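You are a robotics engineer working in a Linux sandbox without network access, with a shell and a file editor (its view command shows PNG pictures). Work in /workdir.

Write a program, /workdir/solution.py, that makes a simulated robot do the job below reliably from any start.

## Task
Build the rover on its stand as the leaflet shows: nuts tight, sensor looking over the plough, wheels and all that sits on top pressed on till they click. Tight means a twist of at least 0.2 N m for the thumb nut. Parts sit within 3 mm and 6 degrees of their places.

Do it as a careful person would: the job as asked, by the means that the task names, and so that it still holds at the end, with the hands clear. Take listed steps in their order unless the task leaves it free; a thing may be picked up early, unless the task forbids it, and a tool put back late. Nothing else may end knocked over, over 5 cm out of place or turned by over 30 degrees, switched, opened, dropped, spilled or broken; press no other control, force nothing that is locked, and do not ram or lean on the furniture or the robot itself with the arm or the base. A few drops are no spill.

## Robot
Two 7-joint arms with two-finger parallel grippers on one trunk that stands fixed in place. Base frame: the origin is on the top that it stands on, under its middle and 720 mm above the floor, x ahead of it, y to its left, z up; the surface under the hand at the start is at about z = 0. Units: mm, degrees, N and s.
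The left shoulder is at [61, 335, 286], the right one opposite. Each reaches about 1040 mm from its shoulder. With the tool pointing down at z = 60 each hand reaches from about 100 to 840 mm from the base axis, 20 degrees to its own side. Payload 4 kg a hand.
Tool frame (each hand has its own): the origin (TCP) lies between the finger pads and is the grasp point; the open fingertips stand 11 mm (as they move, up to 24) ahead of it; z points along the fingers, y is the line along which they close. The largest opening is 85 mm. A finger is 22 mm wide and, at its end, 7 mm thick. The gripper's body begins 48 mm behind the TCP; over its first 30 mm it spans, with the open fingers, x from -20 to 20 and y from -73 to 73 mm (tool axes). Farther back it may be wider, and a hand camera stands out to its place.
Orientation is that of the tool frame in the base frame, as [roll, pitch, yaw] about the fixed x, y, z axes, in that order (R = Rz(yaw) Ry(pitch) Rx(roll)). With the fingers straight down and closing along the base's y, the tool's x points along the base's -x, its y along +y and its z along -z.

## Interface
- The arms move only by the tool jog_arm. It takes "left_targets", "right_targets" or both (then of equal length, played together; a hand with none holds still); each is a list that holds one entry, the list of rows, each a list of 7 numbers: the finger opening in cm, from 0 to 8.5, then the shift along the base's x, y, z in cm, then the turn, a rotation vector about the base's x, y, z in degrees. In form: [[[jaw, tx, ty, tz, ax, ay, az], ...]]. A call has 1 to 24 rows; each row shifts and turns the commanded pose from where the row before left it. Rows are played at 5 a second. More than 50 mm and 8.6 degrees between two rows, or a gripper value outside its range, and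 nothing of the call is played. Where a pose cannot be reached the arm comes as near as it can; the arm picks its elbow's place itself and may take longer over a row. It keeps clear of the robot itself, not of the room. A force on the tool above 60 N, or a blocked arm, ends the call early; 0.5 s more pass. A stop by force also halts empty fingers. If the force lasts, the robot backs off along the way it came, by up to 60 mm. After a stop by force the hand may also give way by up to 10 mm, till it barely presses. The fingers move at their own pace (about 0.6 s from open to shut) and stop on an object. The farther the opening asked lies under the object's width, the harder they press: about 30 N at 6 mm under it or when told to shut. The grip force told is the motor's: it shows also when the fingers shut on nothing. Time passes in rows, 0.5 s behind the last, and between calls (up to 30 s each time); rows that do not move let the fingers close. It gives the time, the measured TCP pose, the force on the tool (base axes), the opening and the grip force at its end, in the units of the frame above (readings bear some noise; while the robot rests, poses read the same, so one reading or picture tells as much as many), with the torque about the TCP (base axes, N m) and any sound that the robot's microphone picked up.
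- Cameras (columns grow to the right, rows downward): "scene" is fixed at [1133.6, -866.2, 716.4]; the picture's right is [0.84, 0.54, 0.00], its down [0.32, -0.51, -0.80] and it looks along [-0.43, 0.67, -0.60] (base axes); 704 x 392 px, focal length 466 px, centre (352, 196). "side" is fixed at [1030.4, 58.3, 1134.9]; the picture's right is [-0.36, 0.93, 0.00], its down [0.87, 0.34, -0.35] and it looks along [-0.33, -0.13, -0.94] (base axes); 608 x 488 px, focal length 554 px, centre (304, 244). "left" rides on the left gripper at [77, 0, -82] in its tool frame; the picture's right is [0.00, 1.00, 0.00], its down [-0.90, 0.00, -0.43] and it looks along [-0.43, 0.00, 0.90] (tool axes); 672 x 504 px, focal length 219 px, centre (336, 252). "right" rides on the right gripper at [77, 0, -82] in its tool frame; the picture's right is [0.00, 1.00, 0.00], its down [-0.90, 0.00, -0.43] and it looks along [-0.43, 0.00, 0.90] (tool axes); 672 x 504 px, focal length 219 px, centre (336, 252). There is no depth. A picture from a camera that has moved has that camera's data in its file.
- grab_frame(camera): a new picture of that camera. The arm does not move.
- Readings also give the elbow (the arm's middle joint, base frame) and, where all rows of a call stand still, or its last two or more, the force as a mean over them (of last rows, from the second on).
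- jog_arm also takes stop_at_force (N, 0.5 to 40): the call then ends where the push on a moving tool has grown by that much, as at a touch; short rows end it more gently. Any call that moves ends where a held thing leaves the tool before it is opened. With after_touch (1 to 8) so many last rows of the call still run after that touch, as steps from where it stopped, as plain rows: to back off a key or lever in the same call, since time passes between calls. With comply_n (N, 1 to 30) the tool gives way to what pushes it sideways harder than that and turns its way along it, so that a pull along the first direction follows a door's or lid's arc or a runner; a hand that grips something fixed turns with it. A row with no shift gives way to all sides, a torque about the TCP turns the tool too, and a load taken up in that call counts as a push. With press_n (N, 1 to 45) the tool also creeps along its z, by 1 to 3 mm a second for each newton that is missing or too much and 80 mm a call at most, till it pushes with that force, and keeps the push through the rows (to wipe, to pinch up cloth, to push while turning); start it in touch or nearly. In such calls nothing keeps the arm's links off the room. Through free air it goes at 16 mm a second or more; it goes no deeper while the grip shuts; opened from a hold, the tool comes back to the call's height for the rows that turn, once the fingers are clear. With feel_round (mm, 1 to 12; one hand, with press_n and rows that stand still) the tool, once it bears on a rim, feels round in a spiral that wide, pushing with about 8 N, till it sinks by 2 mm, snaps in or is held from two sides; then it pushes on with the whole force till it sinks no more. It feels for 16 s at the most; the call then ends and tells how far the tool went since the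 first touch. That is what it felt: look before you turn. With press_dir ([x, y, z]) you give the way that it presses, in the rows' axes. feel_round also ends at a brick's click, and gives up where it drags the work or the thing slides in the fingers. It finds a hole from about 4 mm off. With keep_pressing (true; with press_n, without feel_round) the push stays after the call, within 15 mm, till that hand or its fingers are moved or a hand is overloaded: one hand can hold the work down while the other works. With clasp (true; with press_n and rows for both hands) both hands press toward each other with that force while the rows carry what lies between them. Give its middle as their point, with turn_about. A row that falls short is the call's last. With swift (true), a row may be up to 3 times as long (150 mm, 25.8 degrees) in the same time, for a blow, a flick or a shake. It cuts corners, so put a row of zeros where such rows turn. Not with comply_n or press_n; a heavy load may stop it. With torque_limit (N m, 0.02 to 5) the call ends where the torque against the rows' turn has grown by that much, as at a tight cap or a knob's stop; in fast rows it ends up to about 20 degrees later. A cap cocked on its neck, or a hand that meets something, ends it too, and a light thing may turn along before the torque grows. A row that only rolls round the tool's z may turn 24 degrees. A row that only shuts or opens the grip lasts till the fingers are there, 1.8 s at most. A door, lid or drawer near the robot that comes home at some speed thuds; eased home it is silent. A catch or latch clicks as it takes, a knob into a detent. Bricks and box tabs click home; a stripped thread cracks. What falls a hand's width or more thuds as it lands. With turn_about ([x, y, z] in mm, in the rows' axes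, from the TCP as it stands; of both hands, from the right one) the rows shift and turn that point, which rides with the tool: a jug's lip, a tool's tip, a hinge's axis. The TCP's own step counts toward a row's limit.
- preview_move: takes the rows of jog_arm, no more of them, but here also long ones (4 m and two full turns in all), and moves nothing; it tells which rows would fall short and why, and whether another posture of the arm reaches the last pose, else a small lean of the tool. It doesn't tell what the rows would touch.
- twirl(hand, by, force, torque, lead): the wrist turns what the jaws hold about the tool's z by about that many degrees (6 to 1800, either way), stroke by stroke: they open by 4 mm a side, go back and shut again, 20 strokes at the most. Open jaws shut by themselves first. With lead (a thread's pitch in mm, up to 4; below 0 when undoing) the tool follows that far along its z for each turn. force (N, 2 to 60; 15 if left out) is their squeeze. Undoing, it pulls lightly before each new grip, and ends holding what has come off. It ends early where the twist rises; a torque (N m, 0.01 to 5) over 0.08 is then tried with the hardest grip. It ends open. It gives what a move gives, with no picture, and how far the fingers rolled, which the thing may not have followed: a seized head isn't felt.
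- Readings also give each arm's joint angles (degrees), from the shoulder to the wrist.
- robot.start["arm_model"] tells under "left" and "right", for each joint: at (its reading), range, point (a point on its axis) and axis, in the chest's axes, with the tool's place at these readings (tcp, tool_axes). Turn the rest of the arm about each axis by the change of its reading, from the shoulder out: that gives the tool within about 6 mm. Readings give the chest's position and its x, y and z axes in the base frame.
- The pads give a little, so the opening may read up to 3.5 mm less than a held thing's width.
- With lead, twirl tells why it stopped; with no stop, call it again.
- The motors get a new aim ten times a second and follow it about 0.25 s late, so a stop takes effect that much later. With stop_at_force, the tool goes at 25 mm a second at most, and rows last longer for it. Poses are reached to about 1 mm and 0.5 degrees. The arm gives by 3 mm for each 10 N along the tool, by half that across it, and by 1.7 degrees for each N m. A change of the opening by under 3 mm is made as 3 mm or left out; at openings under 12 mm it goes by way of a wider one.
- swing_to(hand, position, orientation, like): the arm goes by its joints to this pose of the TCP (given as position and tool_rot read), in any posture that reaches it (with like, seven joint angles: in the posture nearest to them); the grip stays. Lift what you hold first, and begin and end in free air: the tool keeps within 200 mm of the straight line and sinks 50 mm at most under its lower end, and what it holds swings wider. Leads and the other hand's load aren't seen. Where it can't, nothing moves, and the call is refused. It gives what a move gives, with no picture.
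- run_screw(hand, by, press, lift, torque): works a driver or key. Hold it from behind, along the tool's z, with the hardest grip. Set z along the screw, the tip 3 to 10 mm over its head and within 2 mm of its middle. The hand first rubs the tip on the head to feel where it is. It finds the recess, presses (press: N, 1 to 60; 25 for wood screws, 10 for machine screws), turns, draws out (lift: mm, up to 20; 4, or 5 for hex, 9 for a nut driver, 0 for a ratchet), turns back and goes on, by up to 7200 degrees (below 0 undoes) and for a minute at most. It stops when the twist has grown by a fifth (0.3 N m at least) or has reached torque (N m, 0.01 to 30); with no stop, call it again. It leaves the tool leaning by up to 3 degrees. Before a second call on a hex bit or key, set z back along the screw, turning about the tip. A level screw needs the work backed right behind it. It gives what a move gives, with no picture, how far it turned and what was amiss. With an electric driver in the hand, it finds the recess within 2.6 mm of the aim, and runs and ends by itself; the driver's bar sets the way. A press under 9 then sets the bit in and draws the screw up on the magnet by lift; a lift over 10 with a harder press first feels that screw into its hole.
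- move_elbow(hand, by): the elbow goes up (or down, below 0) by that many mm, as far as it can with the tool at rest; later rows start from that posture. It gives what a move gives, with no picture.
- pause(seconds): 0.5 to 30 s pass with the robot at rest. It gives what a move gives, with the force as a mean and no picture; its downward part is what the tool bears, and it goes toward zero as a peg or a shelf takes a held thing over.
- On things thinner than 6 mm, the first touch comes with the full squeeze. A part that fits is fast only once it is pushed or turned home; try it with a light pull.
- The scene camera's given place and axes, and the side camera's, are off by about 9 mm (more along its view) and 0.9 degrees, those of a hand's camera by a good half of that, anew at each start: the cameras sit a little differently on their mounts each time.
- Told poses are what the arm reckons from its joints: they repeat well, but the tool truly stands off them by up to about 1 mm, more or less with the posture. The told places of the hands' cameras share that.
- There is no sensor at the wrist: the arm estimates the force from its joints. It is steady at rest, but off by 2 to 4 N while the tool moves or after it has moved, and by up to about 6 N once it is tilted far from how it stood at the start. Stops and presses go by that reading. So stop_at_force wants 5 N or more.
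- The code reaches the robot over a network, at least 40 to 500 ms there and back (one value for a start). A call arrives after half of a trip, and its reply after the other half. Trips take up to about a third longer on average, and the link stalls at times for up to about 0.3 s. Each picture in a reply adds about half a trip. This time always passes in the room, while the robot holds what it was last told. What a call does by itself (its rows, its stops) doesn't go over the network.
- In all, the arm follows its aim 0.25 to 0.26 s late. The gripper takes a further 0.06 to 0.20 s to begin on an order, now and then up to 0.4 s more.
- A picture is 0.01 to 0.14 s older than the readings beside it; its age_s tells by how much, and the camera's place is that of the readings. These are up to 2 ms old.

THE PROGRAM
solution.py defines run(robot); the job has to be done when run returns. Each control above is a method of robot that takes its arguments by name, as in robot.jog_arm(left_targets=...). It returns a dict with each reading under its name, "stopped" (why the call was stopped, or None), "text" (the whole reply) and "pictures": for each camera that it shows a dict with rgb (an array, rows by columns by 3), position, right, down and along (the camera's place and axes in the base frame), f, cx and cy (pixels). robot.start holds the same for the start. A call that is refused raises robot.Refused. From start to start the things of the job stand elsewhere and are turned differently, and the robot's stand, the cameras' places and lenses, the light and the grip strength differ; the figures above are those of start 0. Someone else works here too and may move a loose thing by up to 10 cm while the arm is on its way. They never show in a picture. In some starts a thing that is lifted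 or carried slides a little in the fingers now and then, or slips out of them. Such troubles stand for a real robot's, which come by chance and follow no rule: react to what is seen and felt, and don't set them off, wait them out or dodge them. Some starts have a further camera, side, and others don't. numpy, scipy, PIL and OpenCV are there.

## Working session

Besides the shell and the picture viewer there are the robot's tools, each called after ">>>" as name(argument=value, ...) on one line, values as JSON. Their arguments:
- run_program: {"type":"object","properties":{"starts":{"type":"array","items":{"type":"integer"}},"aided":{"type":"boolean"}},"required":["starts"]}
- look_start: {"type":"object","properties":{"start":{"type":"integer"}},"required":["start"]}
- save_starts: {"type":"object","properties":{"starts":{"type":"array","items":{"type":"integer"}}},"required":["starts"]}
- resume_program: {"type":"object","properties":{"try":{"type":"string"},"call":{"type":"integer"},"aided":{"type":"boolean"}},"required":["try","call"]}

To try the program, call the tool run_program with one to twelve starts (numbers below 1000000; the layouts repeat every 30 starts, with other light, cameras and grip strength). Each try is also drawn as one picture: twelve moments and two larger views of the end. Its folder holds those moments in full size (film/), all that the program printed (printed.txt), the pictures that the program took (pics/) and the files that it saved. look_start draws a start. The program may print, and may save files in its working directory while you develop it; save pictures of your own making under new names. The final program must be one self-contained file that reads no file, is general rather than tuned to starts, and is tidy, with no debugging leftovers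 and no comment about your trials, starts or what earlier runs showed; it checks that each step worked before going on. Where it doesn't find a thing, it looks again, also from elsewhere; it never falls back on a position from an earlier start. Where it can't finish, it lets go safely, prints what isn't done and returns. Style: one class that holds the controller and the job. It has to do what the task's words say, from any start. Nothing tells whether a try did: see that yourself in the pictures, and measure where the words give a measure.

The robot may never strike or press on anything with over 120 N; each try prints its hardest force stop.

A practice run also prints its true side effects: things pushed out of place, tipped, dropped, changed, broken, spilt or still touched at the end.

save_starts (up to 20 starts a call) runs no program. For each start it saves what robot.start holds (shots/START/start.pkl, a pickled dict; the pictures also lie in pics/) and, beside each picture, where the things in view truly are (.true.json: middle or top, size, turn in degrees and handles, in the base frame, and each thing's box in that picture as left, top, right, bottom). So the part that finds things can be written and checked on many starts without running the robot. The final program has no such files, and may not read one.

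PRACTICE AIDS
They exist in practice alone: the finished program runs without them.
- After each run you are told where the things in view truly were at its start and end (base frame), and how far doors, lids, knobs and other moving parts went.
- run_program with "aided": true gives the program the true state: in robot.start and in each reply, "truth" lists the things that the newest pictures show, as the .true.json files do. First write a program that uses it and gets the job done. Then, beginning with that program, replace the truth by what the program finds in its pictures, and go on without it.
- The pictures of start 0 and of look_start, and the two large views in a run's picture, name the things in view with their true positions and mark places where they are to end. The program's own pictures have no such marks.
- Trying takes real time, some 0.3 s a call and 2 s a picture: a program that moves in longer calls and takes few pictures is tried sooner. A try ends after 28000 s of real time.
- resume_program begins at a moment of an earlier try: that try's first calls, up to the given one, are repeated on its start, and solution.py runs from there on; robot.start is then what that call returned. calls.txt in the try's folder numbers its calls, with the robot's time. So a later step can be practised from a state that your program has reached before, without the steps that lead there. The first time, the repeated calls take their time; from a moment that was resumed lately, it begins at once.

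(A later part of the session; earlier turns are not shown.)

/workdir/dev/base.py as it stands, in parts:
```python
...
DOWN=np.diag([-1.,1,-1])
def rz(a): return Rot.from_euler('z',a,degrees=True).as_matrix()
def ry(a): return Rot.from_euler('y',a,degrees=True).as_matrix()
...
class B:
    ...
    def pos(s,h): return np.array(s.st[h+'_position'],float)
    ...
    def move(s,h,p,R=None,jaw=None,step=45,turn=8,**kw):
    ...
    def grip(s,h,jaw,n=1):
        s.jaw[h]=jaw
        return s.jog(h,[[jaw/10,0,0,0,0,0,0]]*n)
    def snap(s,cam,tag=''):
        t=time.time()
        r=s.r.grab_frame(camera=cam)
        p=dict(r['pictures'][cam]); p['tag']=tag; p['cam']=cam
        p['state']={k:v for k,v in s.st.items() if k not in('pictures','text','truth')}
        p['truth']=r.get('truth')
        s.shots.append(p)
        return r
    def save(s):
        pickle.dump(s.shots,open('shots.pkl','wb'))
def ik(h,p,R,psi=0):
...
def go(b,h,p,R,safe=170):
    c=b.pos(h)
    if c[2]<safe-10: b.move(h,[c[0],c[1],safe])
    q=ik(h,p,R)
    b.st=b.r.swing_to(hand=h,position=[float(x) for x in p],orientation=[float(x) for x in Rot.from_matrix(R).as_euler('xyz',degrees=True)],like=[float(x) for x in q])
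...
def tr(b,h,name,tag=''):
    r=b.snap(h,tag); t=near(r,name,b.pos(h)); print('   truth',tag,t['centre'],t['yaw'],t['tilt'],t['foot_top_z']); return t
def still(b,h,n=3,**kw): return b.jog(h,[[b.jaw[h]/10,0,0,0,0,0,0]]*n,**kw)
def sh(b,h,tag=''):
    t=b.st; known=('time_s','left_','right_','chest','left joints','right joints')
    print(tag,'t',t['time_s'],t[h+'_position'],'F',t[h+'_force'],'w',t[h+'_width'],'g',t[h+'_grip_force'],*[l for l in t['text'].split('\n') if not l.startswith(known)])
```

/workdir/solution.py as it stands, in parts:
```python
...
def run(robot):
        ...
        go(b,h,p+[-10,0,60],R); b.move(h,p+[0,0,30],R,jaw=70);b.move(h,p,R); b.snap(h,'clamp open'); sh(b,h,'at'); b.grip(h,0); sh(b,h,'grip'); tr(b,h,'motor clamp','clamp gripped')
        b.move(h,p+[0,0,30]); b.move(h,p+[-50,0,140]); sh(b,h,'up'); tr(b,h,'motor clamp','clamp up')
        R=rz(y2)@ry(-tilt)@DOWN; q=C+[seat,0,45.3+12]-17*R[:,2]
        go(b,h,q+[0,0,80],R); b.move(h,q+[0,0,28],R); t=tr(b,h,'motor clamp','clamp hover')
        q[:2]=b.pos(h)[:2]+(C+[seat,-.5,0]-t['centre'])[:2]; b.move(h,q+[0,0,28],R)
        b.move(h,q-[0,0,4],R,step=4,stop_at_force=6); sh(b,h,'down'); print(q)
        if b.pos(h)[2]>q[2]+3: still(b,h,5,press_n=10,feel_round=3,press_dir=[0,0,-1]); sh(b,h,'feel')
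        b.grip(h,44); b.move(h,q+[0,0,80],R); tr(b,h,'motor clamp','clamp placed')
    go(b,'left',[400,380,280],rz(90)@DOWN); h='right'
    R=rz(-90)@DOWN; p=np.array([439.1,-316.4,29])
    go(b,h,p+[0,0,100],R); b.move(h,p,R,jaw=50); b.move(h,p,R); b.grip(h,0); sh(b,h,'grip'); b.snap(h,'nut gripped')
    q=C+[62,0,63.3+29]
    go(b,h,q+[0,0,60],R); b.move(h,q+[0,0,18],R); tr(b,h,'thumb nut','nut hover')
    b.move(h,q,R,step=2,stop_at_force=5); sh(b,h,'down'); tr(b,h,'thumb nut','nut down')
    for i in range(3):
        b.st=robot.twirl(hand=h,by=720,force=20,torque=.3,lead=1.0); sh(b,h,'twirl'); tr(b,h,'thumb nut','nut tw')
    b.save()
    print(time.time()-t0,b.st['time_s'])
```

```bash
cd /workdir; cat dev/geom.py; cat dev/u.py; cat runs/008_start27/calls.txt | cut -c1-150 | head -90
```

```text
import numpy as np, cv2
from types import SimpleNamespace as NS
from scipy.spatial.transform import Rotation as Rot
def pose(p=(0,0,0),**turns):
    T=np.eye(4); T[:3,3]=p
    for a,d in turns.items(): T[:3,:3]=T[:3,:3]@Rot.from_euler(a,d,degrees=True).as_matrix()
    return T
def apply(T,P): return np.asarray(P,float)@T[:3,:3].T+T[:3,3]
def prism(section,span,axis=2,round_=False,solid=True,place=None,drawn=True):
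    v=np.array([np.roll([a,b,c],axis+1) for c in span for a,b in section],float)
    return NS(v=v if place is None else apply(place,v),round=round_,solid=solid,drawn=drawn)
def box(x,y,z,**k): return prism([(x[0],y[0]),(x[1],y[0]),(x[1],y[1]),(x[0],y[1])],z,**k)
def rod(r,span,at=(0,0),n=24,**k):
    a=(np.arange(n)+.5)*2*np.pi/n; r=r*np.pi/n/np.sin(np.pi/n)
    return prism(np.c_[np.cos(a),np.sin(a)]*r+at,span,round_=True,**k)
def ring(r,z,at=(0,0),out=1,**k): return rod(r,(z-out,z),at,n=16,solid=False,**k)
def shape(prisms):
    A,B,F1,F2,SH,PL,ID,solid=[],[],[],[],[],[],[],[]
    nf=0
    for k,p in enumerate(prisms):
        v=p.v; n=len(v)//2; i=np.arange(n); j=(i+1)%n; ax=v[n]-v[0]
        N=np.vstack([np.cross(v[j]-v[i],ax),ax,ax]); O=np.vstack([v[:n],v[0],v[n]])
        N*=(np.sign(((O-v.mean(0))*N).sum(1))/np.linalg.norm(N,axis=1))[:,None]
        PL.append(np.c_[N,-(N*O).sum(1)]); solid.append(p.solid)
        sets=[(i+n,j+n,i if p.solid else i*0+n+1,i*0+n+1,True)]
        if p.solid: sets+=[(i,j,i,i*0+n,True),(j,j+n,i,j,not p.round)]
        for a,b,f,g,s in sets if p.drawn else []:
            A.append(v[a]);B.append(v[b]);F1.append(f+nf);F2.append(g+nf);SH.append(np.full(n,s));ID.append(np.full(n,k))
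        nf+=n+2
    c=np.concatenate; W=[p for p,s in zip(PL,solid) if s]
    return NS(a=c(A),b=c(B),f1=c(F1),f2=c(F2),sharp=c(SH),planes=c(PL),part=c(ID),walls=c(W),starts=np.cumsum([0]+[len(w) for w in W[:-1]]))
def hidden(m,eye,P):
    de=(m.walls[:,:3]@eye+m.walls[:,3]+.05); dp=(P@m.walls[:,:3].T+m.walls[:,3]+.05)
    with np.errstate(all='ignore'): t=de/(de-dp)
    ent=np.where(de>0,np.where(dp>0,2,t),0); ex=np.where((de<=0)&(dp>0),t,1)
    return (np.maximum.reduceat(ent,m.starts,1)<np.minimum.reduceat(ex,m.starts,1)).any(1)
def samples(m,eye,step=2.5):
    fr=m.planes[:,:3]@eye+m.planes[:,3]>0
    sil=fr[m.f1]!=fr[m.f2]; e=np.flatnonzero(sil|(fr[m.f1]&m.sharp))
    n=np.maximum(1,np.round(np.linalg.norm(m.b[e]-m.a[e],axis=1)/step)).astype(int)
    t=np.concatenate([(np.arange(k)+.5)/k for k in n]); e=np.repeat(e,n)
    ok=~hidden(m,eye,m.a[e]+(m.b[e]-m.a[e])*t[:,None])
    return e[ok],t[ok],sil[e[ok]]
def search(img,uv,nrm,L):
    s=np.arange(-L-1,L+1.01,.5); tan=nrm[:,::-1]*[1,-1]; prof=0
    for k in(-1,0,1):
        g=(uv[:,None]+k*.7*tan[:,None]+s[None,:,None]*nrm[:,None]).astype('f4'); prof=prof+cv2.remap(img,g[...,0],g[...,1],cv2.INTER_LINEAR)/3
    G=np.linalg.norm(prof[:,2:]-prof[:,:-2],axis=2); s=s[2:-2]; a,b,c=G[:,:-2],G[:,1:-1],G[:,2:]
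    sc=np.where((b>=a)&(b>c),np.sqrt(b)*np.exp(-(s/L)**2),0); k=sc.argmax(1); i=np.arange(len(k))
    a,b,c=a[i,k],b[i,k],c[i,k]
    return s[k]+.25*(a-c)/np.minimum(a-2*b+c,-1e-6),np.where(sc[i,k]>0,b,0)
import pickle,numpy as np,cv2,glob,json
from PIL import Image
def load(run):
    return pickle.load(open(glob.glob(f'/workdir/runs/{run:03d}_*/shots.pkl')[0],'rb'))
def sheet(ims,cols,name='/workdir/tmp/a.jpg',scale=1):
    ims=[cv2.resize(i,None,fx=scale,fy=scale,interpolation=cv2.INTER_CUBIC if scale>1 else cv2.INTER_AREA) if scale!=1 else i for i in ims]
    H=max(i.shape[0] for i in ims); W=max(i.shape[1] for i in ims)
    ims=[np.pad(i if i.ndim==3 else np.dstack([i]*3),((0,H-i.shape[0]),(0,W-i.shape[1]),(0,0))) for i in ims]
    while len(ims)%cols: ims.append(np.zeros_like(ims[0]))
    Image.fromarray(np.vstack([np.hstack(ims[i:i+cols]) for i in range(0,len(ims),cols)])).save(name,quality=92)
def plane(p,o,a,b,na,nb,res):
    A,Bv=np.meshgrid(np.arange(na)*res,np.arange(nb)*res,indexing='ij')
    P=np.array(o)+A[...,None]*np.array(a)+Bv[...,None]*np.array(b)-p['position']
    d=P@p['along']
    u=(P@p['right'])/d*p['f']+p['cx']-.5; v=(P@p['down'])/d*p['f']+p['cy']-.5
    return cv2.remap(p['rgb'],u.astype('f4'),v.astype('f4'),cv2.INTER_CUBIC)
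def proj(p,P):
    P=np.asarray(P,float)-p['position']; d=P@p['along']
    return np.stack([(P@p['right'])/d*p['f']+p['cx']-.5,(P@p['down'])/d*p['f']+p['cy']-.5],-1)
def vcam(p,c,span,n=400):
    "virtual camera at the same place looking at c, upright"
    a=np.array(c,float)-p['position']; D=np.linalg.norm(a); a/=D
    r=-np.cross(p['down'],a); r/=np.linalg.norm(r); d=np.cross(a,r); f=n*D/span
    U,V=np.meshgrid(np.arange(n)+.5-n/2,np.arange(n)+.5-n/2)
    uv=proj(p,p['position']+a*f+U[...,None]*r+V[...,None]*d).astype('f4')
    return dict(position=p['position'],along=a,right=r,down=d,f=f,cx=n/2,cy=n/2,rgb=cv2.remap(p['rgb'],uv[...,0],uv[...,1],cv2.INTER_CUBIC))
def gam(i,g=.7): return (255*(i/255)**g).astype('u1')
def ray(p,uv):
    uv=np.asarray(uv,float); r=p['along']+((uv[...,:1]+.5-p['cx'])*p['right']+(uv[...,1:]+.5-p['cy'])*p['down'])/p['f']
    return r/np.linalg.norm(r,axis=-1,keepdims=True)
def tri(*obs):
    A=np.zeros((3,3));b=np.zeros(3)
    for p,uv in obs:
        r=ray(p,uv); M=np.eye(3)-np.outer(r,r); A+=M; b+=M@p['position']
    X=np.linalg.solve(A,b)
    return X,max(np.linalg.norm(np.cross(ray(p,uv),X-p['position'])) for p,uv in obs)
def ortho(p,o,a,b,ra,rb,res,tick=10):
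    "rows along a, cols along b, with ticks"
    a=np.array(a,float);b=np.array(b,float)
    im=gam(plane(p,np.array(o)+a*ra[0]+b*rb[0],a,b,int((ra[1]-ra[0])/res),int((rb[1]-rb[0])/res),res)).copy()
    for i in range(int(np.ceil(ra[0]/tick))*tick,int(ra[1]),tick):
        r=int((i-ra[0])/res); cv2.putText(im,str(i),(0,r+4),0,.4,(255,255,0),1)
        for j in range(int(np.ceil(rb[0]/tick))*tick,int(rb[1]),tick):
            c=int((j-rb[0])/res); cv2.circle(im,(c,r),1,(255,0,0),-1); cv2.putText(im,str(j),(c-10,10),0,.4,(255,255,0),1)
    return im
1 3.5 s jog_arm
2 8.0 s swing_to
3 9.7 s jog_arm
4 10.7 s jog_arm
5 11.0 s grab_frame
6 12.5 s jog_arm
7 12.8 s grab_frame
8 14.2 s jog_arm
9 15.6 s jog_arm
10 17.2 s swing_to
11 18.3 s jog_arm
12 18.6 s grab_frame
13 21.2 s jog_arm
14 22.4 s jog_arm
15 23.6 s jog_arm
16 23.9 s grab_frame
17 25.0 s jog_arm
18 26.9 s swing_to
19 28.1 s jog_arm
20 29.1 s jog_arm
21 29.5 s grab_frame
22 31.5 s jog_arm
23 31.8 s grab_frame
24 33.1 s jog_arm
25 34.6 s jog_arm
26 37.2 s swing_to
27 38.4 s jog_arm
28 38.6 s grab_frame
29 41.1 s jog_arm
30 42.5 s jog_arm
31 43.7 s jog_arm
32 44.0 s grab_frame
33 45.2 s jog_arm
34 48.6 s swing_to
35 49.8 s jog_arm
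36 50.8 s jog_arm
37 51.1 s grab_frame
38 52.6 s jog_arm
39 52.9 s grab_frame
40 54.2 s jog_arm
41 55.8 s jog_arm
42 58.3 s swing_to
43 59.5 s jog_arm
44 59.8 s grab_frame
45 61.7 s jog_arm
46 62.9 s jog_arm
47 64.1 s jog_arm
48 64.4 s grab_frame
49 65.5 s jog_arm
50 68.0 s swing_to
51 69.2 s jog_arm
52 70.2 s jog_arm
53 70.5 s grab_frame
54 72.4 s jog_arm
55 72.7 s grab_frame
56 74.0 s jog_arm
57 75.4 s jog_arm
58 78.0 s swing_to
59 79.2 s jog_arm
60 79.5 s grab_frame
61 81.4 s jog_arm
62 82.6 s jog_arm
63 83.8 s jog_arm
64 84.1 s grab_frame
65 85.2 s jog_arm
66 88.2 s swing_to
67 89.6 s jog_arm
68 90.6 s jog_arm
69 92.5 s jog_arm
70 92.8 s grab_frame
71 94.5 s jog_arm
72 97.6 s swing_to
73 98.9 s jog_arm
74 99.2 s grab_frame
75 101.3 s jog_arm
76 102.7 s jog_arm
77 104.0 s jog_arm
78 104.3 s grab_frame
79 105.5 s jog_arm
80 108.8 s swing_to
81 110.2 s jog_arm
82 111.2 s jog_arm
83 113.1 s jog_arm
84 113.4 s grab_frame
85 115.2 s jog_arm
86 118.3 s swing_to
87 120.1 s jog_arm
88 120.4 s grab_frame
89 123.3 s jog_arm
90 123.6 s grab_frame
```

>>> resume_program(try="008_start27", call=44, aided=true)

```text
start 27: the program ran to its end; ended at 356 s after 76 calls; force stops 0; side effects: none; picture: runs/009_start27/film.png
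truly, at the start (base frame, mm): drive motor middle [813.0, -368.0, 16.0], turned -90.0 degrees; drive motor middle [753.0, -368.0, 16.0], turned -90.0 degrees; motor clamp middle [454.0, -456.0, 9.0], turned -86.0 degrees; drive motor middle [618.0, 85.0, 16.0], turned -97.0 degrees; drive motor middle [559.0, 92.0, 16.0], turned -97.0 degrees; motor clamp middle [833.0, 149.0, 9.0], turned 84.0 degrees; rover battery middle [325.0, -520.0, 13.0], turned -145.0 degrees; thumb nut middle [477.0, -75.0, 8.0], turned 62.0 degrees; thumb nut middle [439.0, -317.0, 8.0], turned -81.0 degrees; rover wheel middle [629.0, -372.0, 33.0], turned 83.0 degrees; rover wheel middle [747.0, -22.0, 33.0], turned 98.0 degrees; rover wheel middle [536.0, -361.0, 33.0], turned 83.0 degrees; rover wheel middle [654.0, -35.0, 33.0], turned 98.0 degrees; deck middle [655.0, -539.0, 8.0], turned -122.0 degrees; controller middle [749.0, 65.0, 12.0], turned 165.0 degrees; plough middle [459.0, 190.0, 14.0], turned -71.0 degrees
truly, at the end (base frame, mm): drive motor middle [529.0, -241.0, 42.0], turned 0.0 degrees; drive motor middle [653.0, -241.0, 42.0], turned 179.0 degrees; motor clamp middle [652.0, -200.0, 54.0], turned -90.0 degrees; drive motor middle [653.0, -158.0, 42.0], turned 1.0 degrees; drive motor middle [529.0, -158.0, 52.0], turned 90.0 degrees; motor clamp middle [529.0, -199.0, 59.0], turned 89.0 degrees; rover battery middle [325.0, -520.0, 13.0], turned -145.0 degrees; thumb nut middle [477.0, -75.0, 8.0], turned 62.0 degrees; thumb nut middle [653.0, -199.0, 71.0], turned -89.0 degrees; rover wheel middle [629.0, -372.0, 33.0], turned 83.0 degrees; rover wheel middle [747.0, -22.0, 33.0], turned 98.0 degrees; rover wheel middle [536.0, -361.0, 33.0], turned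 83.0 degrees; rover wheel middle [654.0, -35.0, 33.0], turned 98.0 degrees; deck middle [655.0, -539.0, 8.0], turned -122.0 degrees; controller middle [749.0, 65.0, 12.0], turned 165.0 degrees; plough middle [459.0, 190.0, 14.0], turned -71.0 degrees
9 g 29.0
   truth clamp gripped [454.0, -456.0, 9.0] -86.0 0 [0.0, 18.0]
up t 116.3 [403.3, -455.4, 169.4] F [0.5, -0.1, 0.3] w 33.9 g 29.2
   truth clamp up [404.0, -455.0, 149.0] -86.0 0 [140.0, 159.0]
   truth clamp hover [653.0, -200.0, 83.0] -90.0 1 [74.0, 92.0]
down t 125.4 [653.3, -198.7, 73.5] F [-1.2, -0.8, 2.6] w 33.9 g 29.5 stopped in row 9 (right hand): the force on the tool changed by as much as was asked; the commanded pose now lies on the row's line, as far along as the tool got
[ 653.6 -198.7   74.3]
   truth clamp placed [653.0, -200.0, 54.0] -90.0 0 [45.0, 63.0]
at t 140.9 [830.7, 158.2, 28.6] F [0.5, -1.9, -1.8] w 70.5 g 0.3
grip t 143.2 [829.6, 158.4, 25.8] F [0.1, -1.3, -3.3] w 33.9 g 30.0
   truth clamp gripped [834.0, 145.0, 9.0] 108.0 0 [0.0, 18.0]
up t 146.3 [779.0, 159.3, 167.0] F [0.3, -3.1, -3.3] w 33.9 g 29.9
   truth clamp up [783.0, 146.0, 147.0] 108.0 0 [138.0, 157.0]
   truth clamp hover [529.0, -203.0, 78.0] 90.0 2 [67.0, 89.0]
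down t 153.9 [530.4, -186.0, 84.8] F [-0.5, -3.1, -0.6] w 33.9 g 29.8 stopped in row 6 (left hand): the force on the tool changed by as much as was asked; the commanded pose now lies on the row's line, as far along as the tool got
[ 530.2        -185.6          71.22558475]
feel t 164.3 [528.3, -186.2, 81.4] F [2.5, -4.4, -1.9] w 33.9 g 29.6 the left tool went since the first touch: [-2.2, -0.3, -3.1] stopped in row 5 (left hand): it sank and bears again, or is held from two sides; the commanded pose is now the measured one
   truth clamp placed [528.0, -198.0, 60.0] 89.0 8 [45.0, 74.0]
grip t 178.3 [439.0, -316.4, 29.4] F [-2.7, -1.8, 0.5] w 28.1 g 29.8
   truth nut hover [653.0, -200.0, 89.0] -81.0 1 [81.0, 97.0]
down t 187.5 [653.3, -198.8, 103.5] F [-1.6, 0.5, 1.6] w 28.1 g 30.5 stopped in row 7 (right hand): the force on the tool changed by as much as was asked; the commanded pose now lies on the row's line, as far along as the tool got
   truth nut down [653.0, -200.0, 81.0] -81.0 0 [74.0, 89.0]
twirl t 237.0 [653.0, -199.4, 101.4] F [-0.8, -1.5, 3.0] w 41.5 g 0.2 fingers rolled: 720.0 strokes: 5
   truth nut tw [653.0, -200.0, 75.0] -84.0 0 [67.0, 82.0]
twirl t 296.5 [652.9, -199.1, 99.8] F [-2.3, 0.2, 1.4] w 41.5 g 0.1 fingers rolled: 720.0 strokes: 5
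   truth nut tw [653.0, -200.0, 73.0] -87.0 0 [65.0, 80.0]
twirl t 355.5 [652.8, -199.4, 98.3] F [-0.9, -0.8, 2.1] w 41.5 g 0.1 fingers rolled: 720.0 strokes: 5
   truth nut tw [653.0, -199.0, 71.0] -89.0 0 [63.0, 78.0]
269.4868311882019 355.5
```

```bash
cd /workdir; head -20 runs/009_start27/printed.txt | cut -c1-420
```

```text
down t 61.7 [653.5, -167.7, 70.6] F [-1.5, -1.1, -2.2] w 24.4 g 30.5 stopped in row 5 (right hand): the force on the tool changed by as much as was asked; the commanded pose now lies on the row's line, as far along as the tool got
feel t 79.9 [654.3, -167.4, 57.2] F [-6.2, 0.4, 8.2] w 24.4 g 29.4 the right tool went since the first touch: [0.6, -0.1, -0.2]
['stopped', 'text', 'time_s', 'left_position', 'left_tool_rot', 'left_force', 'left_mean force', 'left_torque', 'left_width', 'left_grip_force', 'left_joint angles', 'left_elbow', 'right_position', 'right_tool_rot', 'right_force', 'right_mean force', 'right_torque', 'right_width', 'right_grip_force', 'right_joint angles', 'right_elbow', "right joints allow a turn about the tool's z of", 'the right tool went since the
still t 80.9 [654.4, -167.4, 57.2] F [-6.0, 0.4, 8.4] w 24.4 g 30.0
open t 82.7 [654.3, -167.4, 57.2] F [-0.7, 0.4, 1.1] w 35.7 g 0.1
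   truth motor placed [654.0, -157.0, 42.0] 154.0 90 [30.0, 55.0]
press t 101.1 [530.1, -167.3, 72.5] F [-3.8, -1.4, 7.6] w 24.9 g 29.4
open t 102.7 [529.9, -167.4, 72.4] F [-1.7, -0.8, 1.7] w 35.7 g 0.0
   truth motor placed [530.0, -158.0, 52.0] 88.0 73 [30.0, 75.0]
at t 110.9 [454.2, -455.3, 29.4] F [-2.9, -0.5, 2.2] w 70.8 g 0.1
grip t 113.4 [454.0, -455.2, 28.4] F [-3.0, -0.7, 1.6] w 33.9 g 29.0
   truth clamp gripped [454.0, -456.0, 9.0] -86.0 0 [0.0, 18.0]
up t 116.3 [403.3, -455.4, 169.4] F [0.5, -0.1, 0.3] w 33.9 g 29.2
   truth clamp up [404.0, -455.0, 149.0] -86.0 0 [140.0, 159.0]
   truth clamp hover [653.0, -200.0, 83.0] -90.0 1 [74.0, 92.0]
down t 125.4 [653.3, -198.7, 73.5] F [-1.2, -0.8, 2.6] w 33.9 g 29.5 stopped in row 9 (right hand): the force on the tool changed by as much as was asked; the commanded pose now lies on the row's line, as far along as the tool got
[ 653.6 -198.7   74.3]
   truth clamp placed [653.0, -200.0, 54.0] -90.0 0 [45.0, 63.0]
at t 140.9 [830.7, 158.2, 28.6] F [0.5, -1.9, -1.8] w 70.5 g 0.3
grip t 143.2 [829.6, 158.4, 25.8] F [0.1, -1.3, -3.3] w 33.9 g 30.0
```

View /workdir/runs/009_start27/film.png

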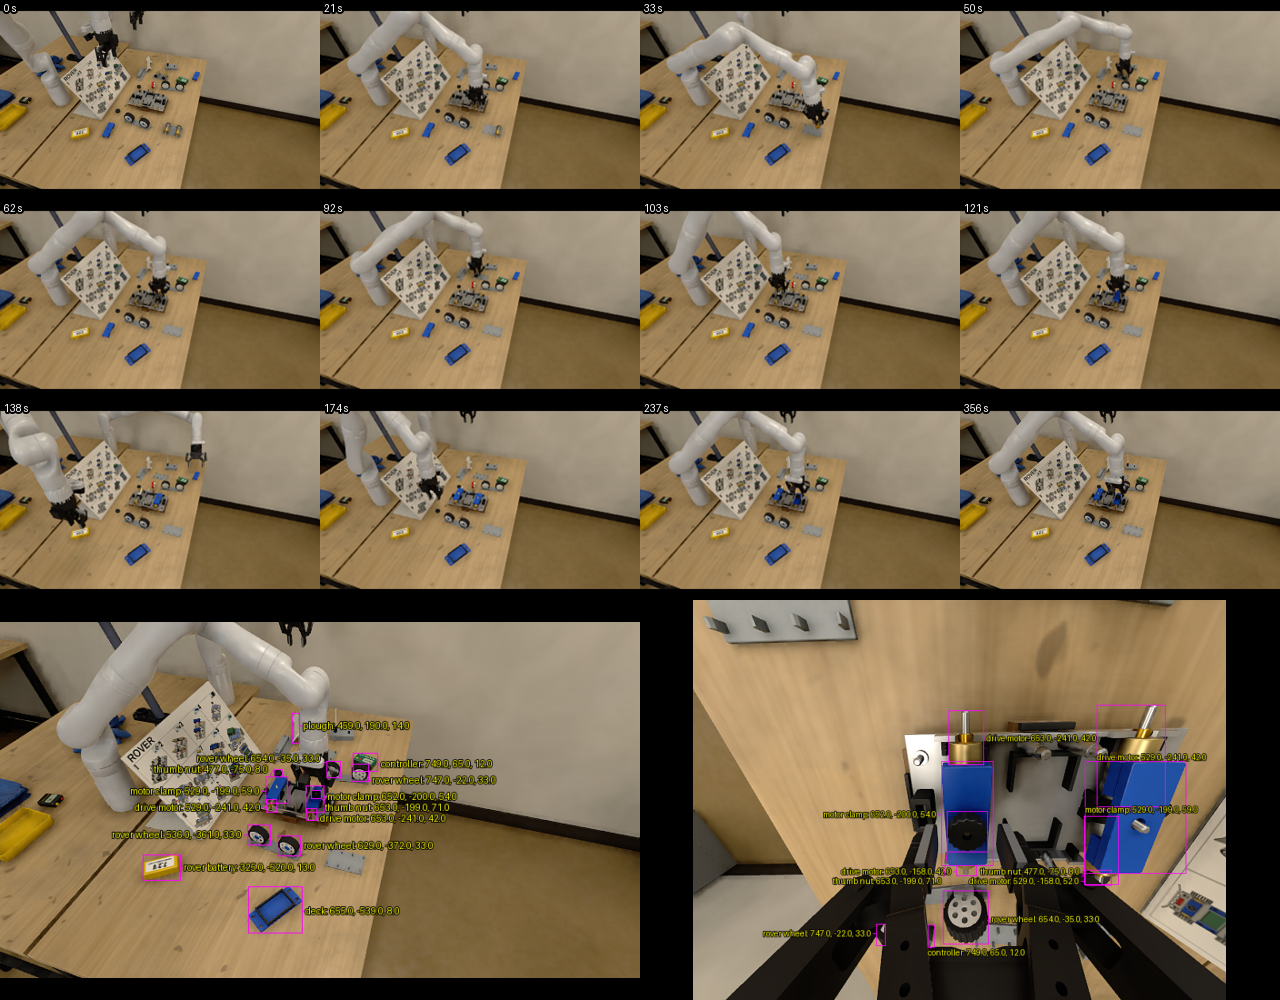

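```bash
cd /workdir; tail -3 runs/009_start27/calls.txt
cat > dev/e6.py <<'E'
def run(robot):
    b=B(robot); t0=time.time(); h='right'; C=np.array([591.3,-199,0])
    b.st=robot.twirl(hand=h,by=720,force=20,torque=.35,lead=1.0); sh(b,h,'twirl'); print(b.st[h+'_torque']); tr(b,h,'thumb nut','nut tw')
    b.jaw[h]=42
    for src,yaw,sg,err in (((629,-371.5),-97,-1,0),((747,-21.6),-82,1,1.5)):
        R=rz(yaw)@DOWN; p=np.array([*src,33.5+8])
        go(b,h,p+[0,0,110],R); b.move(h,p+[0,0,50],R,jaw=75); b.move(h,p,R); b.snap(h,'wheel open'); b.grip(h,0); sh(b,h,'grip'); b.move(h,p+[0,0,130],R); tr(b,h,'rover wheel','wheel up')
        R=rz(-90)@DOWN; q=C+[62,sg*95,42.7+8]
        go(b,h,q+[0,0,110],R); b.move(h,q+[err,0,0],R); b.move(h,q+[err,0,0],R); tr(b,h,'rover wheel','wheel hover')
        b.move(h,q+[err,-sg*24,0],R,step=4,stop_at_force=6); sh(b,h,'in'); tr(b,h,'rover wheel','wheel touch')
        still(b,h,5,press_n=25,feel_round=3,press_dir=[0,-sg,0]); sh(b,h,'feel'); print([k for k in b.st if not k.startswith(('left','right','chest'))]); tr(b,h,'rover wheel','wheel on')
        b.grip(h,70); sh(b,h,'open'); b.move(h,b.pos(h)+[0,0,100],R); tr(b,h,'rover wheel','wheel placed')
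    for name,src,yaw,z,w,seat in (('rover battery',(325.4,-519),-145.3,33,44,30.5),('deck',(655,-538.7),-122,23,55,66.4),('controller',(748.6,65.2),-15.5,34,46,72.6)):
        tilt=0; y2=-90
        if name=='controller':
            go(b,'right',[450,-600,250],rz(-90)@DOWN); h='left'; yaw=164.5; y2=90; tilt=-25
        R=rz(yaw)@ry(-tilt)@DOWN; p=np.array([*src,z-17])-17*R[:,2]
        go(b,h,p+[0,0,90],R); b.move(h,p+[0,0,40],R,jaw=w+18); b.move(h,p,R); b.snap(h,'open'); b.grip(h,0); sh(b,h,'grip'); b.move(h,p+[0,0,140],R); tr(b,h,name,name+' up')
        R=rz(y2)@ry(-tilt)@DOWN; q=C+[0,0,seat+z-17]-17*R[:,2]
        go(b,h,q+[0,0,80],R); b.move(h,q+[0,0,18],R); t=tr(b,h,name,name+' hover')
        q[:2]=b.pos(h)[:2]+(C+[0,-.5,0]-t['centre'])[:2]; b.move(h,q+[0,0,18],R)
        b.move(h,q-[0,0,4],R,step=4,stop_at_force=6); sh(b,h,'down'); print(q); tr(b,h,name,name+' touch')
        still(b,h,5,press_n=25,feel_round=3,press_dir=[0,0,-1]); sh(b,h,'feel'); tr(b,h,name,name+' pressed')
        b.grip(h,w+10); sh(b,h,'open'); b.move(h,q+[0,0,70],R); tr(b,h,name,name+' placed')
    b.save()
    print(time.time()-t0,b.st['time_s'])
E
cat dev/base.py dev/e6.py > solution.py
```

```text
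118 296.7 s grab_frame
119 355.5 s twirl
120 355.8 s grab_frame
```

>>> resume_program(try="009_start27", call=119, aided=true)

```text
start 27: the program crashed; ended at 402 s after 22 calls; force stops 0; side effects: none; picture: runs/010_start27/film.png
truly, at the start (base frame, mm): drive motor middle [813.0, -368.0, 16.0], turned -90.0 degrees; drive motor middle [753.0, -368.0, 16.0], turned -90.0 degrees; motor clamp middle [454.0, -456.0, 9.0], turned -86.0 degrees; drive motor middle [618.0, 85.0, 16.0], turned -97.0 degrees; drive motor middle [559.0, 92.0, 16.0], turned -97.0 degrees; motor clamp middle [833.0, 149.0, 9.0], turned 84.0 degrees; rover battery middle [325.0, -520.0, 13.0], turned -145.0 degrees; thumb nut middle [477.0, -75.0, 8.0], turned 62.0 degrees; thumb nut middle [439.0, -317.0, 8.0], turned -81.0 degrees; rover wheel middle [629.0, -372.0, 33.0], turned 83.0 degrees; rover wheel middle [747.0, -22.0, 33.0], turned 98.0 degrees; rover wheel middle [536.0, -361.0, 33.0], turned 83.0 degrees; rover wheel middle [654.0, -35.0, 33.0], turned 98.0 degrees; deck middle [655.0, -539.0, 8.0], turned -122.0 degrees; controller middle [749.0, 65.0, 12.0], turned 165.0 degrees; plough middle [459.0, 190.0, 14.0], turned -71.0 degrees
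truly, at the end (base frame, mm): drive motor middle [529.0, -242.0, 42.0], turned 0.0 degrees; drive motor middle [653.0, -240.0, 42.0], turned 84.0 degrees; motor clamp middle [653.0, -199.0, 54.0], turned -89.0 degrees; drive motor middle [653.0, -157.0, 42.0], turned -84.0 degrees; drive motor middle [529.0, -159.0, 52.0], turned 91.0 degrees; motor clamp middle [530.0, -200.0, 59.0], turned 91.0 degrees; rover battery middle [325.0, -520.0, 13.0], turned -145.0 degrees; thumb nut middle [477.0, -75.0, 8.0], turned 62.0 degrees; thumb nut middle [653.0, -199.0, 70.0], turned -112.0 degrees; rover wheel middle [654.0, -273.0, 42.0], turned 4.0 degrees; rover wheel middle [747.0, -22.0, 33.0], turned 98.0 degrees; rover wheel middle [535.0, -361.0, 33.0], turned 92.0 degrees; rover wheel middle [654.0, -35.0, 33.0], turned 98.0 degrees; deck middle [655.0, -539.0, 8.0], turned -122.0 degrees; controller middle [749.0, 65.0, 12.0], turned 165.0 degrees; plough middle [459.0, 190.0, 14.0], turned -71.0 degrees
twirl t 361.7 [653.6, -200.3, 93.9] F [-1.9, -0.7, 1.2] w 41.2 g 0.1 fingers rolled: 11.0 strokes: 2 stopped: the twist at the wrist rose to the torque asked for
[0.28, -0.3, -0.15]
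   truth nut tw [653.0, -200.0, 70.0] -114.0 0 [63.0, 78.0]
grip t 380.7 [628.8, -371.6, 41.3] F [-2.4, -0.4, 0.8] w 57.7 g 29.6
   truth wheel up [629.0, -371.0, 164.0] 3.0 90 [134.0, 193.0]
   truth wheel hover [652.0, -294.0, 42.0] 21.0 90 [13.0, 72.0]
in t 388.8 [653.6, -275.0, 50.9] F [-4.9, -6.0, 0.9] w 57.7 g 29.7
   truth wheel touch [653.0, -275.0, 42.0] 6.0 90 [13.0, 72.0]
feel t 397.4 [653.9, -273.0, 51.2] F [-1.0, -0.8, 0.1] w 57.7 g 29.6 the right tool went since the first touch: [0.4, 2.0, 0.5] heard: snap stopped in row 5 (right hand): it sank and bears again, or is held from two sides; the commanded pose is now the measured one
['stopped', 'text', 'time_s', 'the right tool went since the first touch', 'heard', 'stopped in row 5 (right hand)', 'truth', 'pictures']
   truth wheel on [654.0, -273.0, 43.0] 43.0 89 [13.0, 73.0]
open t 399.0 [654.1, -272.7, 52.6] F [-0.3, 1.0, 1.3] w 70.5 g 0.1
   truth wheel placed [654.0, -273.0, 42.0] 4.0 90 [13.0, 72.0]
Traceback (most recent call last):
  File "solution.py", line 97, in run
    go(b,h,p+[0,0,110],R); b.move(h,p+[0,0,50],R,jaw=75); b.move(h,p,R); b.snap(h,'wheel open'); b.grip(h,0); sh(b,h,'grip'); b.move(h,p+[0,0,130],R); tr(b,h,'rover wheel','wheel up')
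    ~~^^^^^^^^^^^^^^^^^^^
  File "solution.py", line 82, in go
    b.st=b.r.swing_to(hand=h,position=[float(x) for x in p],orientation=[float(x) for x in Rot.from_matrix(R).as_euler('xyz',degrees=True)],like=[float(x) for x in q])
                                                                                                                                                                    ^
TypeError: 'NoneType' object is not iterable
```

```bash
cd /workdir; tail -2 runs/010_start27/calls.txt
python - <<'E'
s=open('dev/e6.py').read()
a=s.index("    b.st=robot.twirl"); c=s.index("        go(b,h,p+[0,0,110]")
s=s[:a]+"""    go(b,'right',[450,-600,250],rz(-90)@DOWN); h='left'
    for src,yaw,sg,err in (((747,-21.6),98,1,2.5),):
        R=ry(-20)@rz(yaw)@DOWN; R=rz(8)@ry(-25)@rz(90)@DOWN; p=np.array([*src,33.5])-8*R[:,2]
"""+s[c:]
s=s.replace("R=rz(-90)@DOWN; q=C+[62,sg*95,42.7+8]","R=ry(-35)@rz(90)@DOWN; q=C+[62,sg*95,42.7]-8*R[:,2]")
s=s.replace("    for name,src,yaw,z,w,seat","    go(b,'left',[400,380,280],rz(90)@DOWN); h='right'\n    for name,src,yaw,z,w,seat")
s=s.replace("b.move(h,p+[0,0,50],R,jaw=75)","b.move(h,p-60*R[:,2],R,jaw=72)").replace("b.move(h,b.pos(h)+[0,0,100],R)","b.move(h,b.pos(h)-R[:,2]*100,R)")
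open('dev/e7.py','w').write(s)
E
cat dev/base.py dev/e7.py > solution.py; cd dev; python -c "
from base import *
C=np.array([591.3,-199,0])
R=rz(8)@ry(-25)@rz(90)@DOWN; print(R[:,2],ik('left',[747,-21,150],R))
R=ry(-35)@rz(90)@DOWN; print(ik('left',C+[62,95,160],R))
R=rz(164.5)@ry(25)@DOWN; print(R[:,2],ik('left',[748,65,170],R))
R=rz(90)@ry(25)@DOWN; print(R[:,2],ik('left',C+[0,0,190],R))
print(ik('right',[325,-519,130],rz(-145)@DOWN))
"
```

```text
140 400.7 s grab_frame
141 401.9 s jog_arm
[ 0.41850537  0.05881709 -0.90630779] [np.float64(33.51577969822672), np.float64(59.385798756443734), np.float64(4.501893727767278e-15), np.float64(43.40661948542923), np.float64(18.995446362247257), np.float64(59.38512825316362), np.float64(41.317273674894224)]
[np.float64(46.228412926133444), np.float64(49.824090827141085), np.float64(3.1239050213478166e-15), np.float64(67.39230637533088), np.float64(37.133229672834425), np.float64(43.322591955733635), np.float64(20.618813325282797)]
[ 0.40724783 -0.11293982 -0.90630779] [np.float64(22.262447435505617), np.float64(48.38785849473195), np.float64(-5.22135409470843e-15), np.float64(63.02463238017141), np.float64(4.121995180929749), np.float64(43.814509181528585), np.float64(-9.110765471528516)]
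[-9.38401050e-17 -4.22618262e-01 -9.06307787e-01] [np.float64(36.85088865443337), np.float64(56.98174282190799), np.float64(1.7658120873357565e-14), np.float64(41.17516430898797), np.float64(-21.439619395019726), np.float64(67.6981775390294), np.float64(58.886489687017274)]
[np.float64(-35.49675224213945), np.float64(18.047892760920906), np.float64(2.5083052213669796e-15), np.float64(123.57585468164719), np.float64(-1.2517300811324324e-15), np.float64(38.376252557431904), np.float64(70.49675224213944)]
```

>>> resume_program(try="010_start27", call=141, aided=true)

```text
start 27: the program ran to its end; ended at 556 s after 78 calls; force stops 0; side effects: none; picture: runs/011_start27/film.png
truly, at the start (base frame, mm): drive motor middle [813.0, -368.0, 16.0], turned -90.0 degrees; drive motor middle [753.0, -368.0, 16.0], turned -90.0 degrees; motor clamp middle [454.0, -456.0, 9.0], turned -86.0 degrees; drive motor middle [618.0, 85.0, 16.0], turned -97.0 degrees; drive motor middle [559.0, 92.0, 16.0], turned -97.0 degrees; motor clamp middle [833.0, 149.0, 9.0], turned 84.0 degrees; rover battery middle [325.0, -520.0, 13.0], turned -145.0 degrees; thumb nut middle [477.0, -75.0, 8.0], turned 62.0 degrees; thumb nut middle [439.0, -317.0, 8.0], turned -81.0 degrees; rover wheel middle [629.0, -372.0, 33.0], turned 83.0 degrees; rover wheel middle [747.0, -22.0, 33.0], turned 98.0 degrees; rover wheel middle [536.0, -361.0, 33.0], turned 83.0 degrees; rover wheel middle [654.0, -35.0, 33.0], turned 98.0 degrees; deck middle [655.0, -539.0, 8.0], turned -122.0 degrees; controller middle [749.0, 65.0, 12.0], turned 165.0 degrees; plough middle [459.0, 190.0, 14.0], turned -71.0 degrees
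truly, at the end (base frame, mm): drive motor middle [528.0, -240.0, 42.0], turned 0.0 degrees; drive motor middle [652.0, -241.0, 42.0], turned 83.0 degrees; motor clamp middle [653.0, -200.0, 54.0], turned -92.0 degrees; drive motor middle [653.0, -157.0, 42.0], turned -168.0 degrees; drive motor middle [529.0, -158.0, 52.0], turned 90.0 degrees; motor clamp middle [529.0, -199.0, 59.0], turned 90.0 degrees; rover battery middle [491.0, -423.0, 13.0], turned -119.0 degrees; thumb nut middle [477.0, -75.0, 8.0], turned 62.0 degrees; thumb nut middle [653.0, -199.0, 70.0], turned -114.0 degrees; rover wheel middle [652.0, -274.0, 42.0], turned 1.0 degrees; rover wheel middle [654.0, -120.0, 42.0], turned -92.0 degrees; rover wheel middle [535.0, -361.0, 33.0], turned 94.0 degrees; rover wheel middle [652.0, -28.0, 33.0], turned -174.0 degrees; deck middle [591.0, -199.0, 74.0], turned -90.0 degrees; controller middle [590.0, -199.0, 85.0], turned 90.0 degrees; plough middle [459.0, 190.0, 14.0], turned -71.0 degrees
6 [689.7, 20.1, 59.7] F [-0.8, -0.6, 0.4] w 0.0 g 21.8
[690.   20.2  63.5]
   truth rover battery touch [491.0, -423.0, 13.0] -119.0 0 [0.0, 26.0]
feel t 480.4 [689.1, 18.8, 23.9] F [1.0, -2.0, 9.4] w 0.0 g 21.4 the right tool went since the first touch: [-1.3, -1.5, 0.0]
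   truth rover battery pressed [491.0, -423.0, 13.0] -119.0 0 [0.0, 26.0]
open t 483.6 [688.3, 18.3, 22.2] F [-1.4, -0.4, -0.2] w 53.6 g 0.0
   truth rover battery placed [491.0, -423.0, 13.0] -119.0 0 [0.0, 26.0]
grip t 495.7 [655.7, -539.1, 23.2] F [-2.2, -0.3, 2.1] w 54.8 g 30.1
   truth deck up [654.0, -538.0, 148.0] -122.0 0 [140.0, 155.0]
   truth deck hover [591.0, -199.0, 91.0] -90.0 0 [84.0, 99.0]
down t 505.3 [591.9, -199.3, 90.5] F [-1.1, -1.3, 2.0] w 54.8 g 29.2 stopped in row 6 (right hand): the force on the tool changed by as much as was asked; the commanded pose now lies on the row's line, as far along as the tool got
[ 591.7 -199.1   89.4]
   truth deck touch [592.0, -199.0, 75.0] -90.0 0 [67.0, 83.0]
feel t 513.8 [591.1, -200.2, 89.2] F [-0.1, -0.4, 0.3] w 54.8 g 29.6 the right tool went since the first touch: [-0.8, -1.0, -1.1] heard: snap stopped in row 5 (right hand): it sank and bears again, or is held from two sides; the commanded pose is now the measured one
   truth deck pressed [591.0, -200.0, 74.0] -90.0 0 [66.0, 81.0]
open t 515.5 [590.8, -200.2, 89.6] F [-0.7, 0.2, 0.7] w 65.5 g 0.1
   truth deck placed [591.0, -200.0, 74.0] -90.0 0 [66.0, 81.0]
grip t 533.1 [741.4, 67.8, 33.2] F [0.4, -2.6, 2.6] w 46.1 g 30.0
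   truth controller up [749.0, 65.0, 151.0] 164.0 0 [139.0, 163.0]
   truth controller hover [591.0, -200.0, 102.0] 90.0 0 [90.0, 114.0]
down t 544.5 [590.7, -192.6, 106.7] F [-1.0, -2.6, -0.3] w 46.1 g 29.9 stopped in row 6 (left hand): the force on the tool changed by as much as was asked; the commanded pose now lies on the row's line, as far along as the tool got
[ 591.2        -191.3         105.00723238]
   truth controller touch [591.0, -200.0, 85.0] 90.0 0 [73.0, 98.0]
feel t 552.8 [590.2, -190.6, 106.9] F [-0.6, -4.8, 1.7] w 46.1 g 30.5 the left tool went since the first touch: [-0.9, 1.7, 0.2] stopped in row 5 (left hand): it sank and bears again, or is held from two sides; the commanded pose is now the measured one
   truth controller pressed [590.0, -199.0, 86.0] 90.0 1 [73.0, 99.0]
open t 554.5 [589.7, -190.6, 105.5] F [-0.1, -2.0, -2.3] w 56.0 g 0.0
   truth controller placed [590.0, -199.0, 85.0] 90.0 0 [73.0, 97.0]
133.50668120384216 555.7
```

```bash
cd /workdir; head -16 runs/011_start27/printed.txt | cut -c1-330
```

```text
grip t 413.7 [744.1, -22.1, 42.6] F [0.5, -2.9, 2.4] w 57.7 g 29.6
   truth wheel up [747.0, -21.0, 161.0] 8.0 90 [125.0, 196.0]
   truth wheel hover [656.0, -103.0, 40.0] 0.0 90 [2.0, 79.0]
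in t 422.6 [651.5, -111.1, 47.8] F [0.4, -2.2, -0.5] w 57.7 g 29.4 stopped in row 5 (left hand): the force on the tool changed by as much as was asked; the commanded pose now lies on the row's line, as far along as the tool got
   truth wheel touch [657.0, -111.0, 41.0] 1.0 90 [2.0, 79.0]
feel t 429.6 [649.4, -126.5, 49.9] F [2.6, -2.1, -1.6] w 57.7 g 29.8 the left tool went since the first touch: [-2.9, -14.7, 1.8] heard: snap stopped in row 5 (left hand): it sank and bears again, or is held from two sides; the commanded pose is now the measured one
['stopped', 'text', 'time_s', 'the left tool went since the first touch', 'heard', 'stopped in row 5 (left hand)', 'truth', 'pictures']
   truth wheel on [654.0, -126.0, 43.0] 1.0 88 [4.0, 81.0]
open t 431.3 [651.3, -125.6, 51.1] F [3.1, -3.7, 0.0] w 69.9 g 0.0
   truth wheel placed [654.0, -126.0, 42.0] -1.0 90 [4.0, 80.0]
grip t 447.7 [325.1, -519.0, 32.6] F [-1.5, -0.9, 1.7] w 44.1 g 29.6
   truth rover battery up [326.0, -518.0, 154.0] -145.0 0 [141.0, 167.0]
   truth rover battery hover [491.0, -423.0, 13.0] -119.0 0 [0.0, 26.0]
down t 460.6 [689.7, 20.1, 59.7] F [-0.8, -0.6, 0.4] w 0.0 g 21.8
[690.   20.2  63.5]
   truth rover battery touch [491.0, -423.0, 13.0] -119.0 0 [0.0, 26.0]
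```

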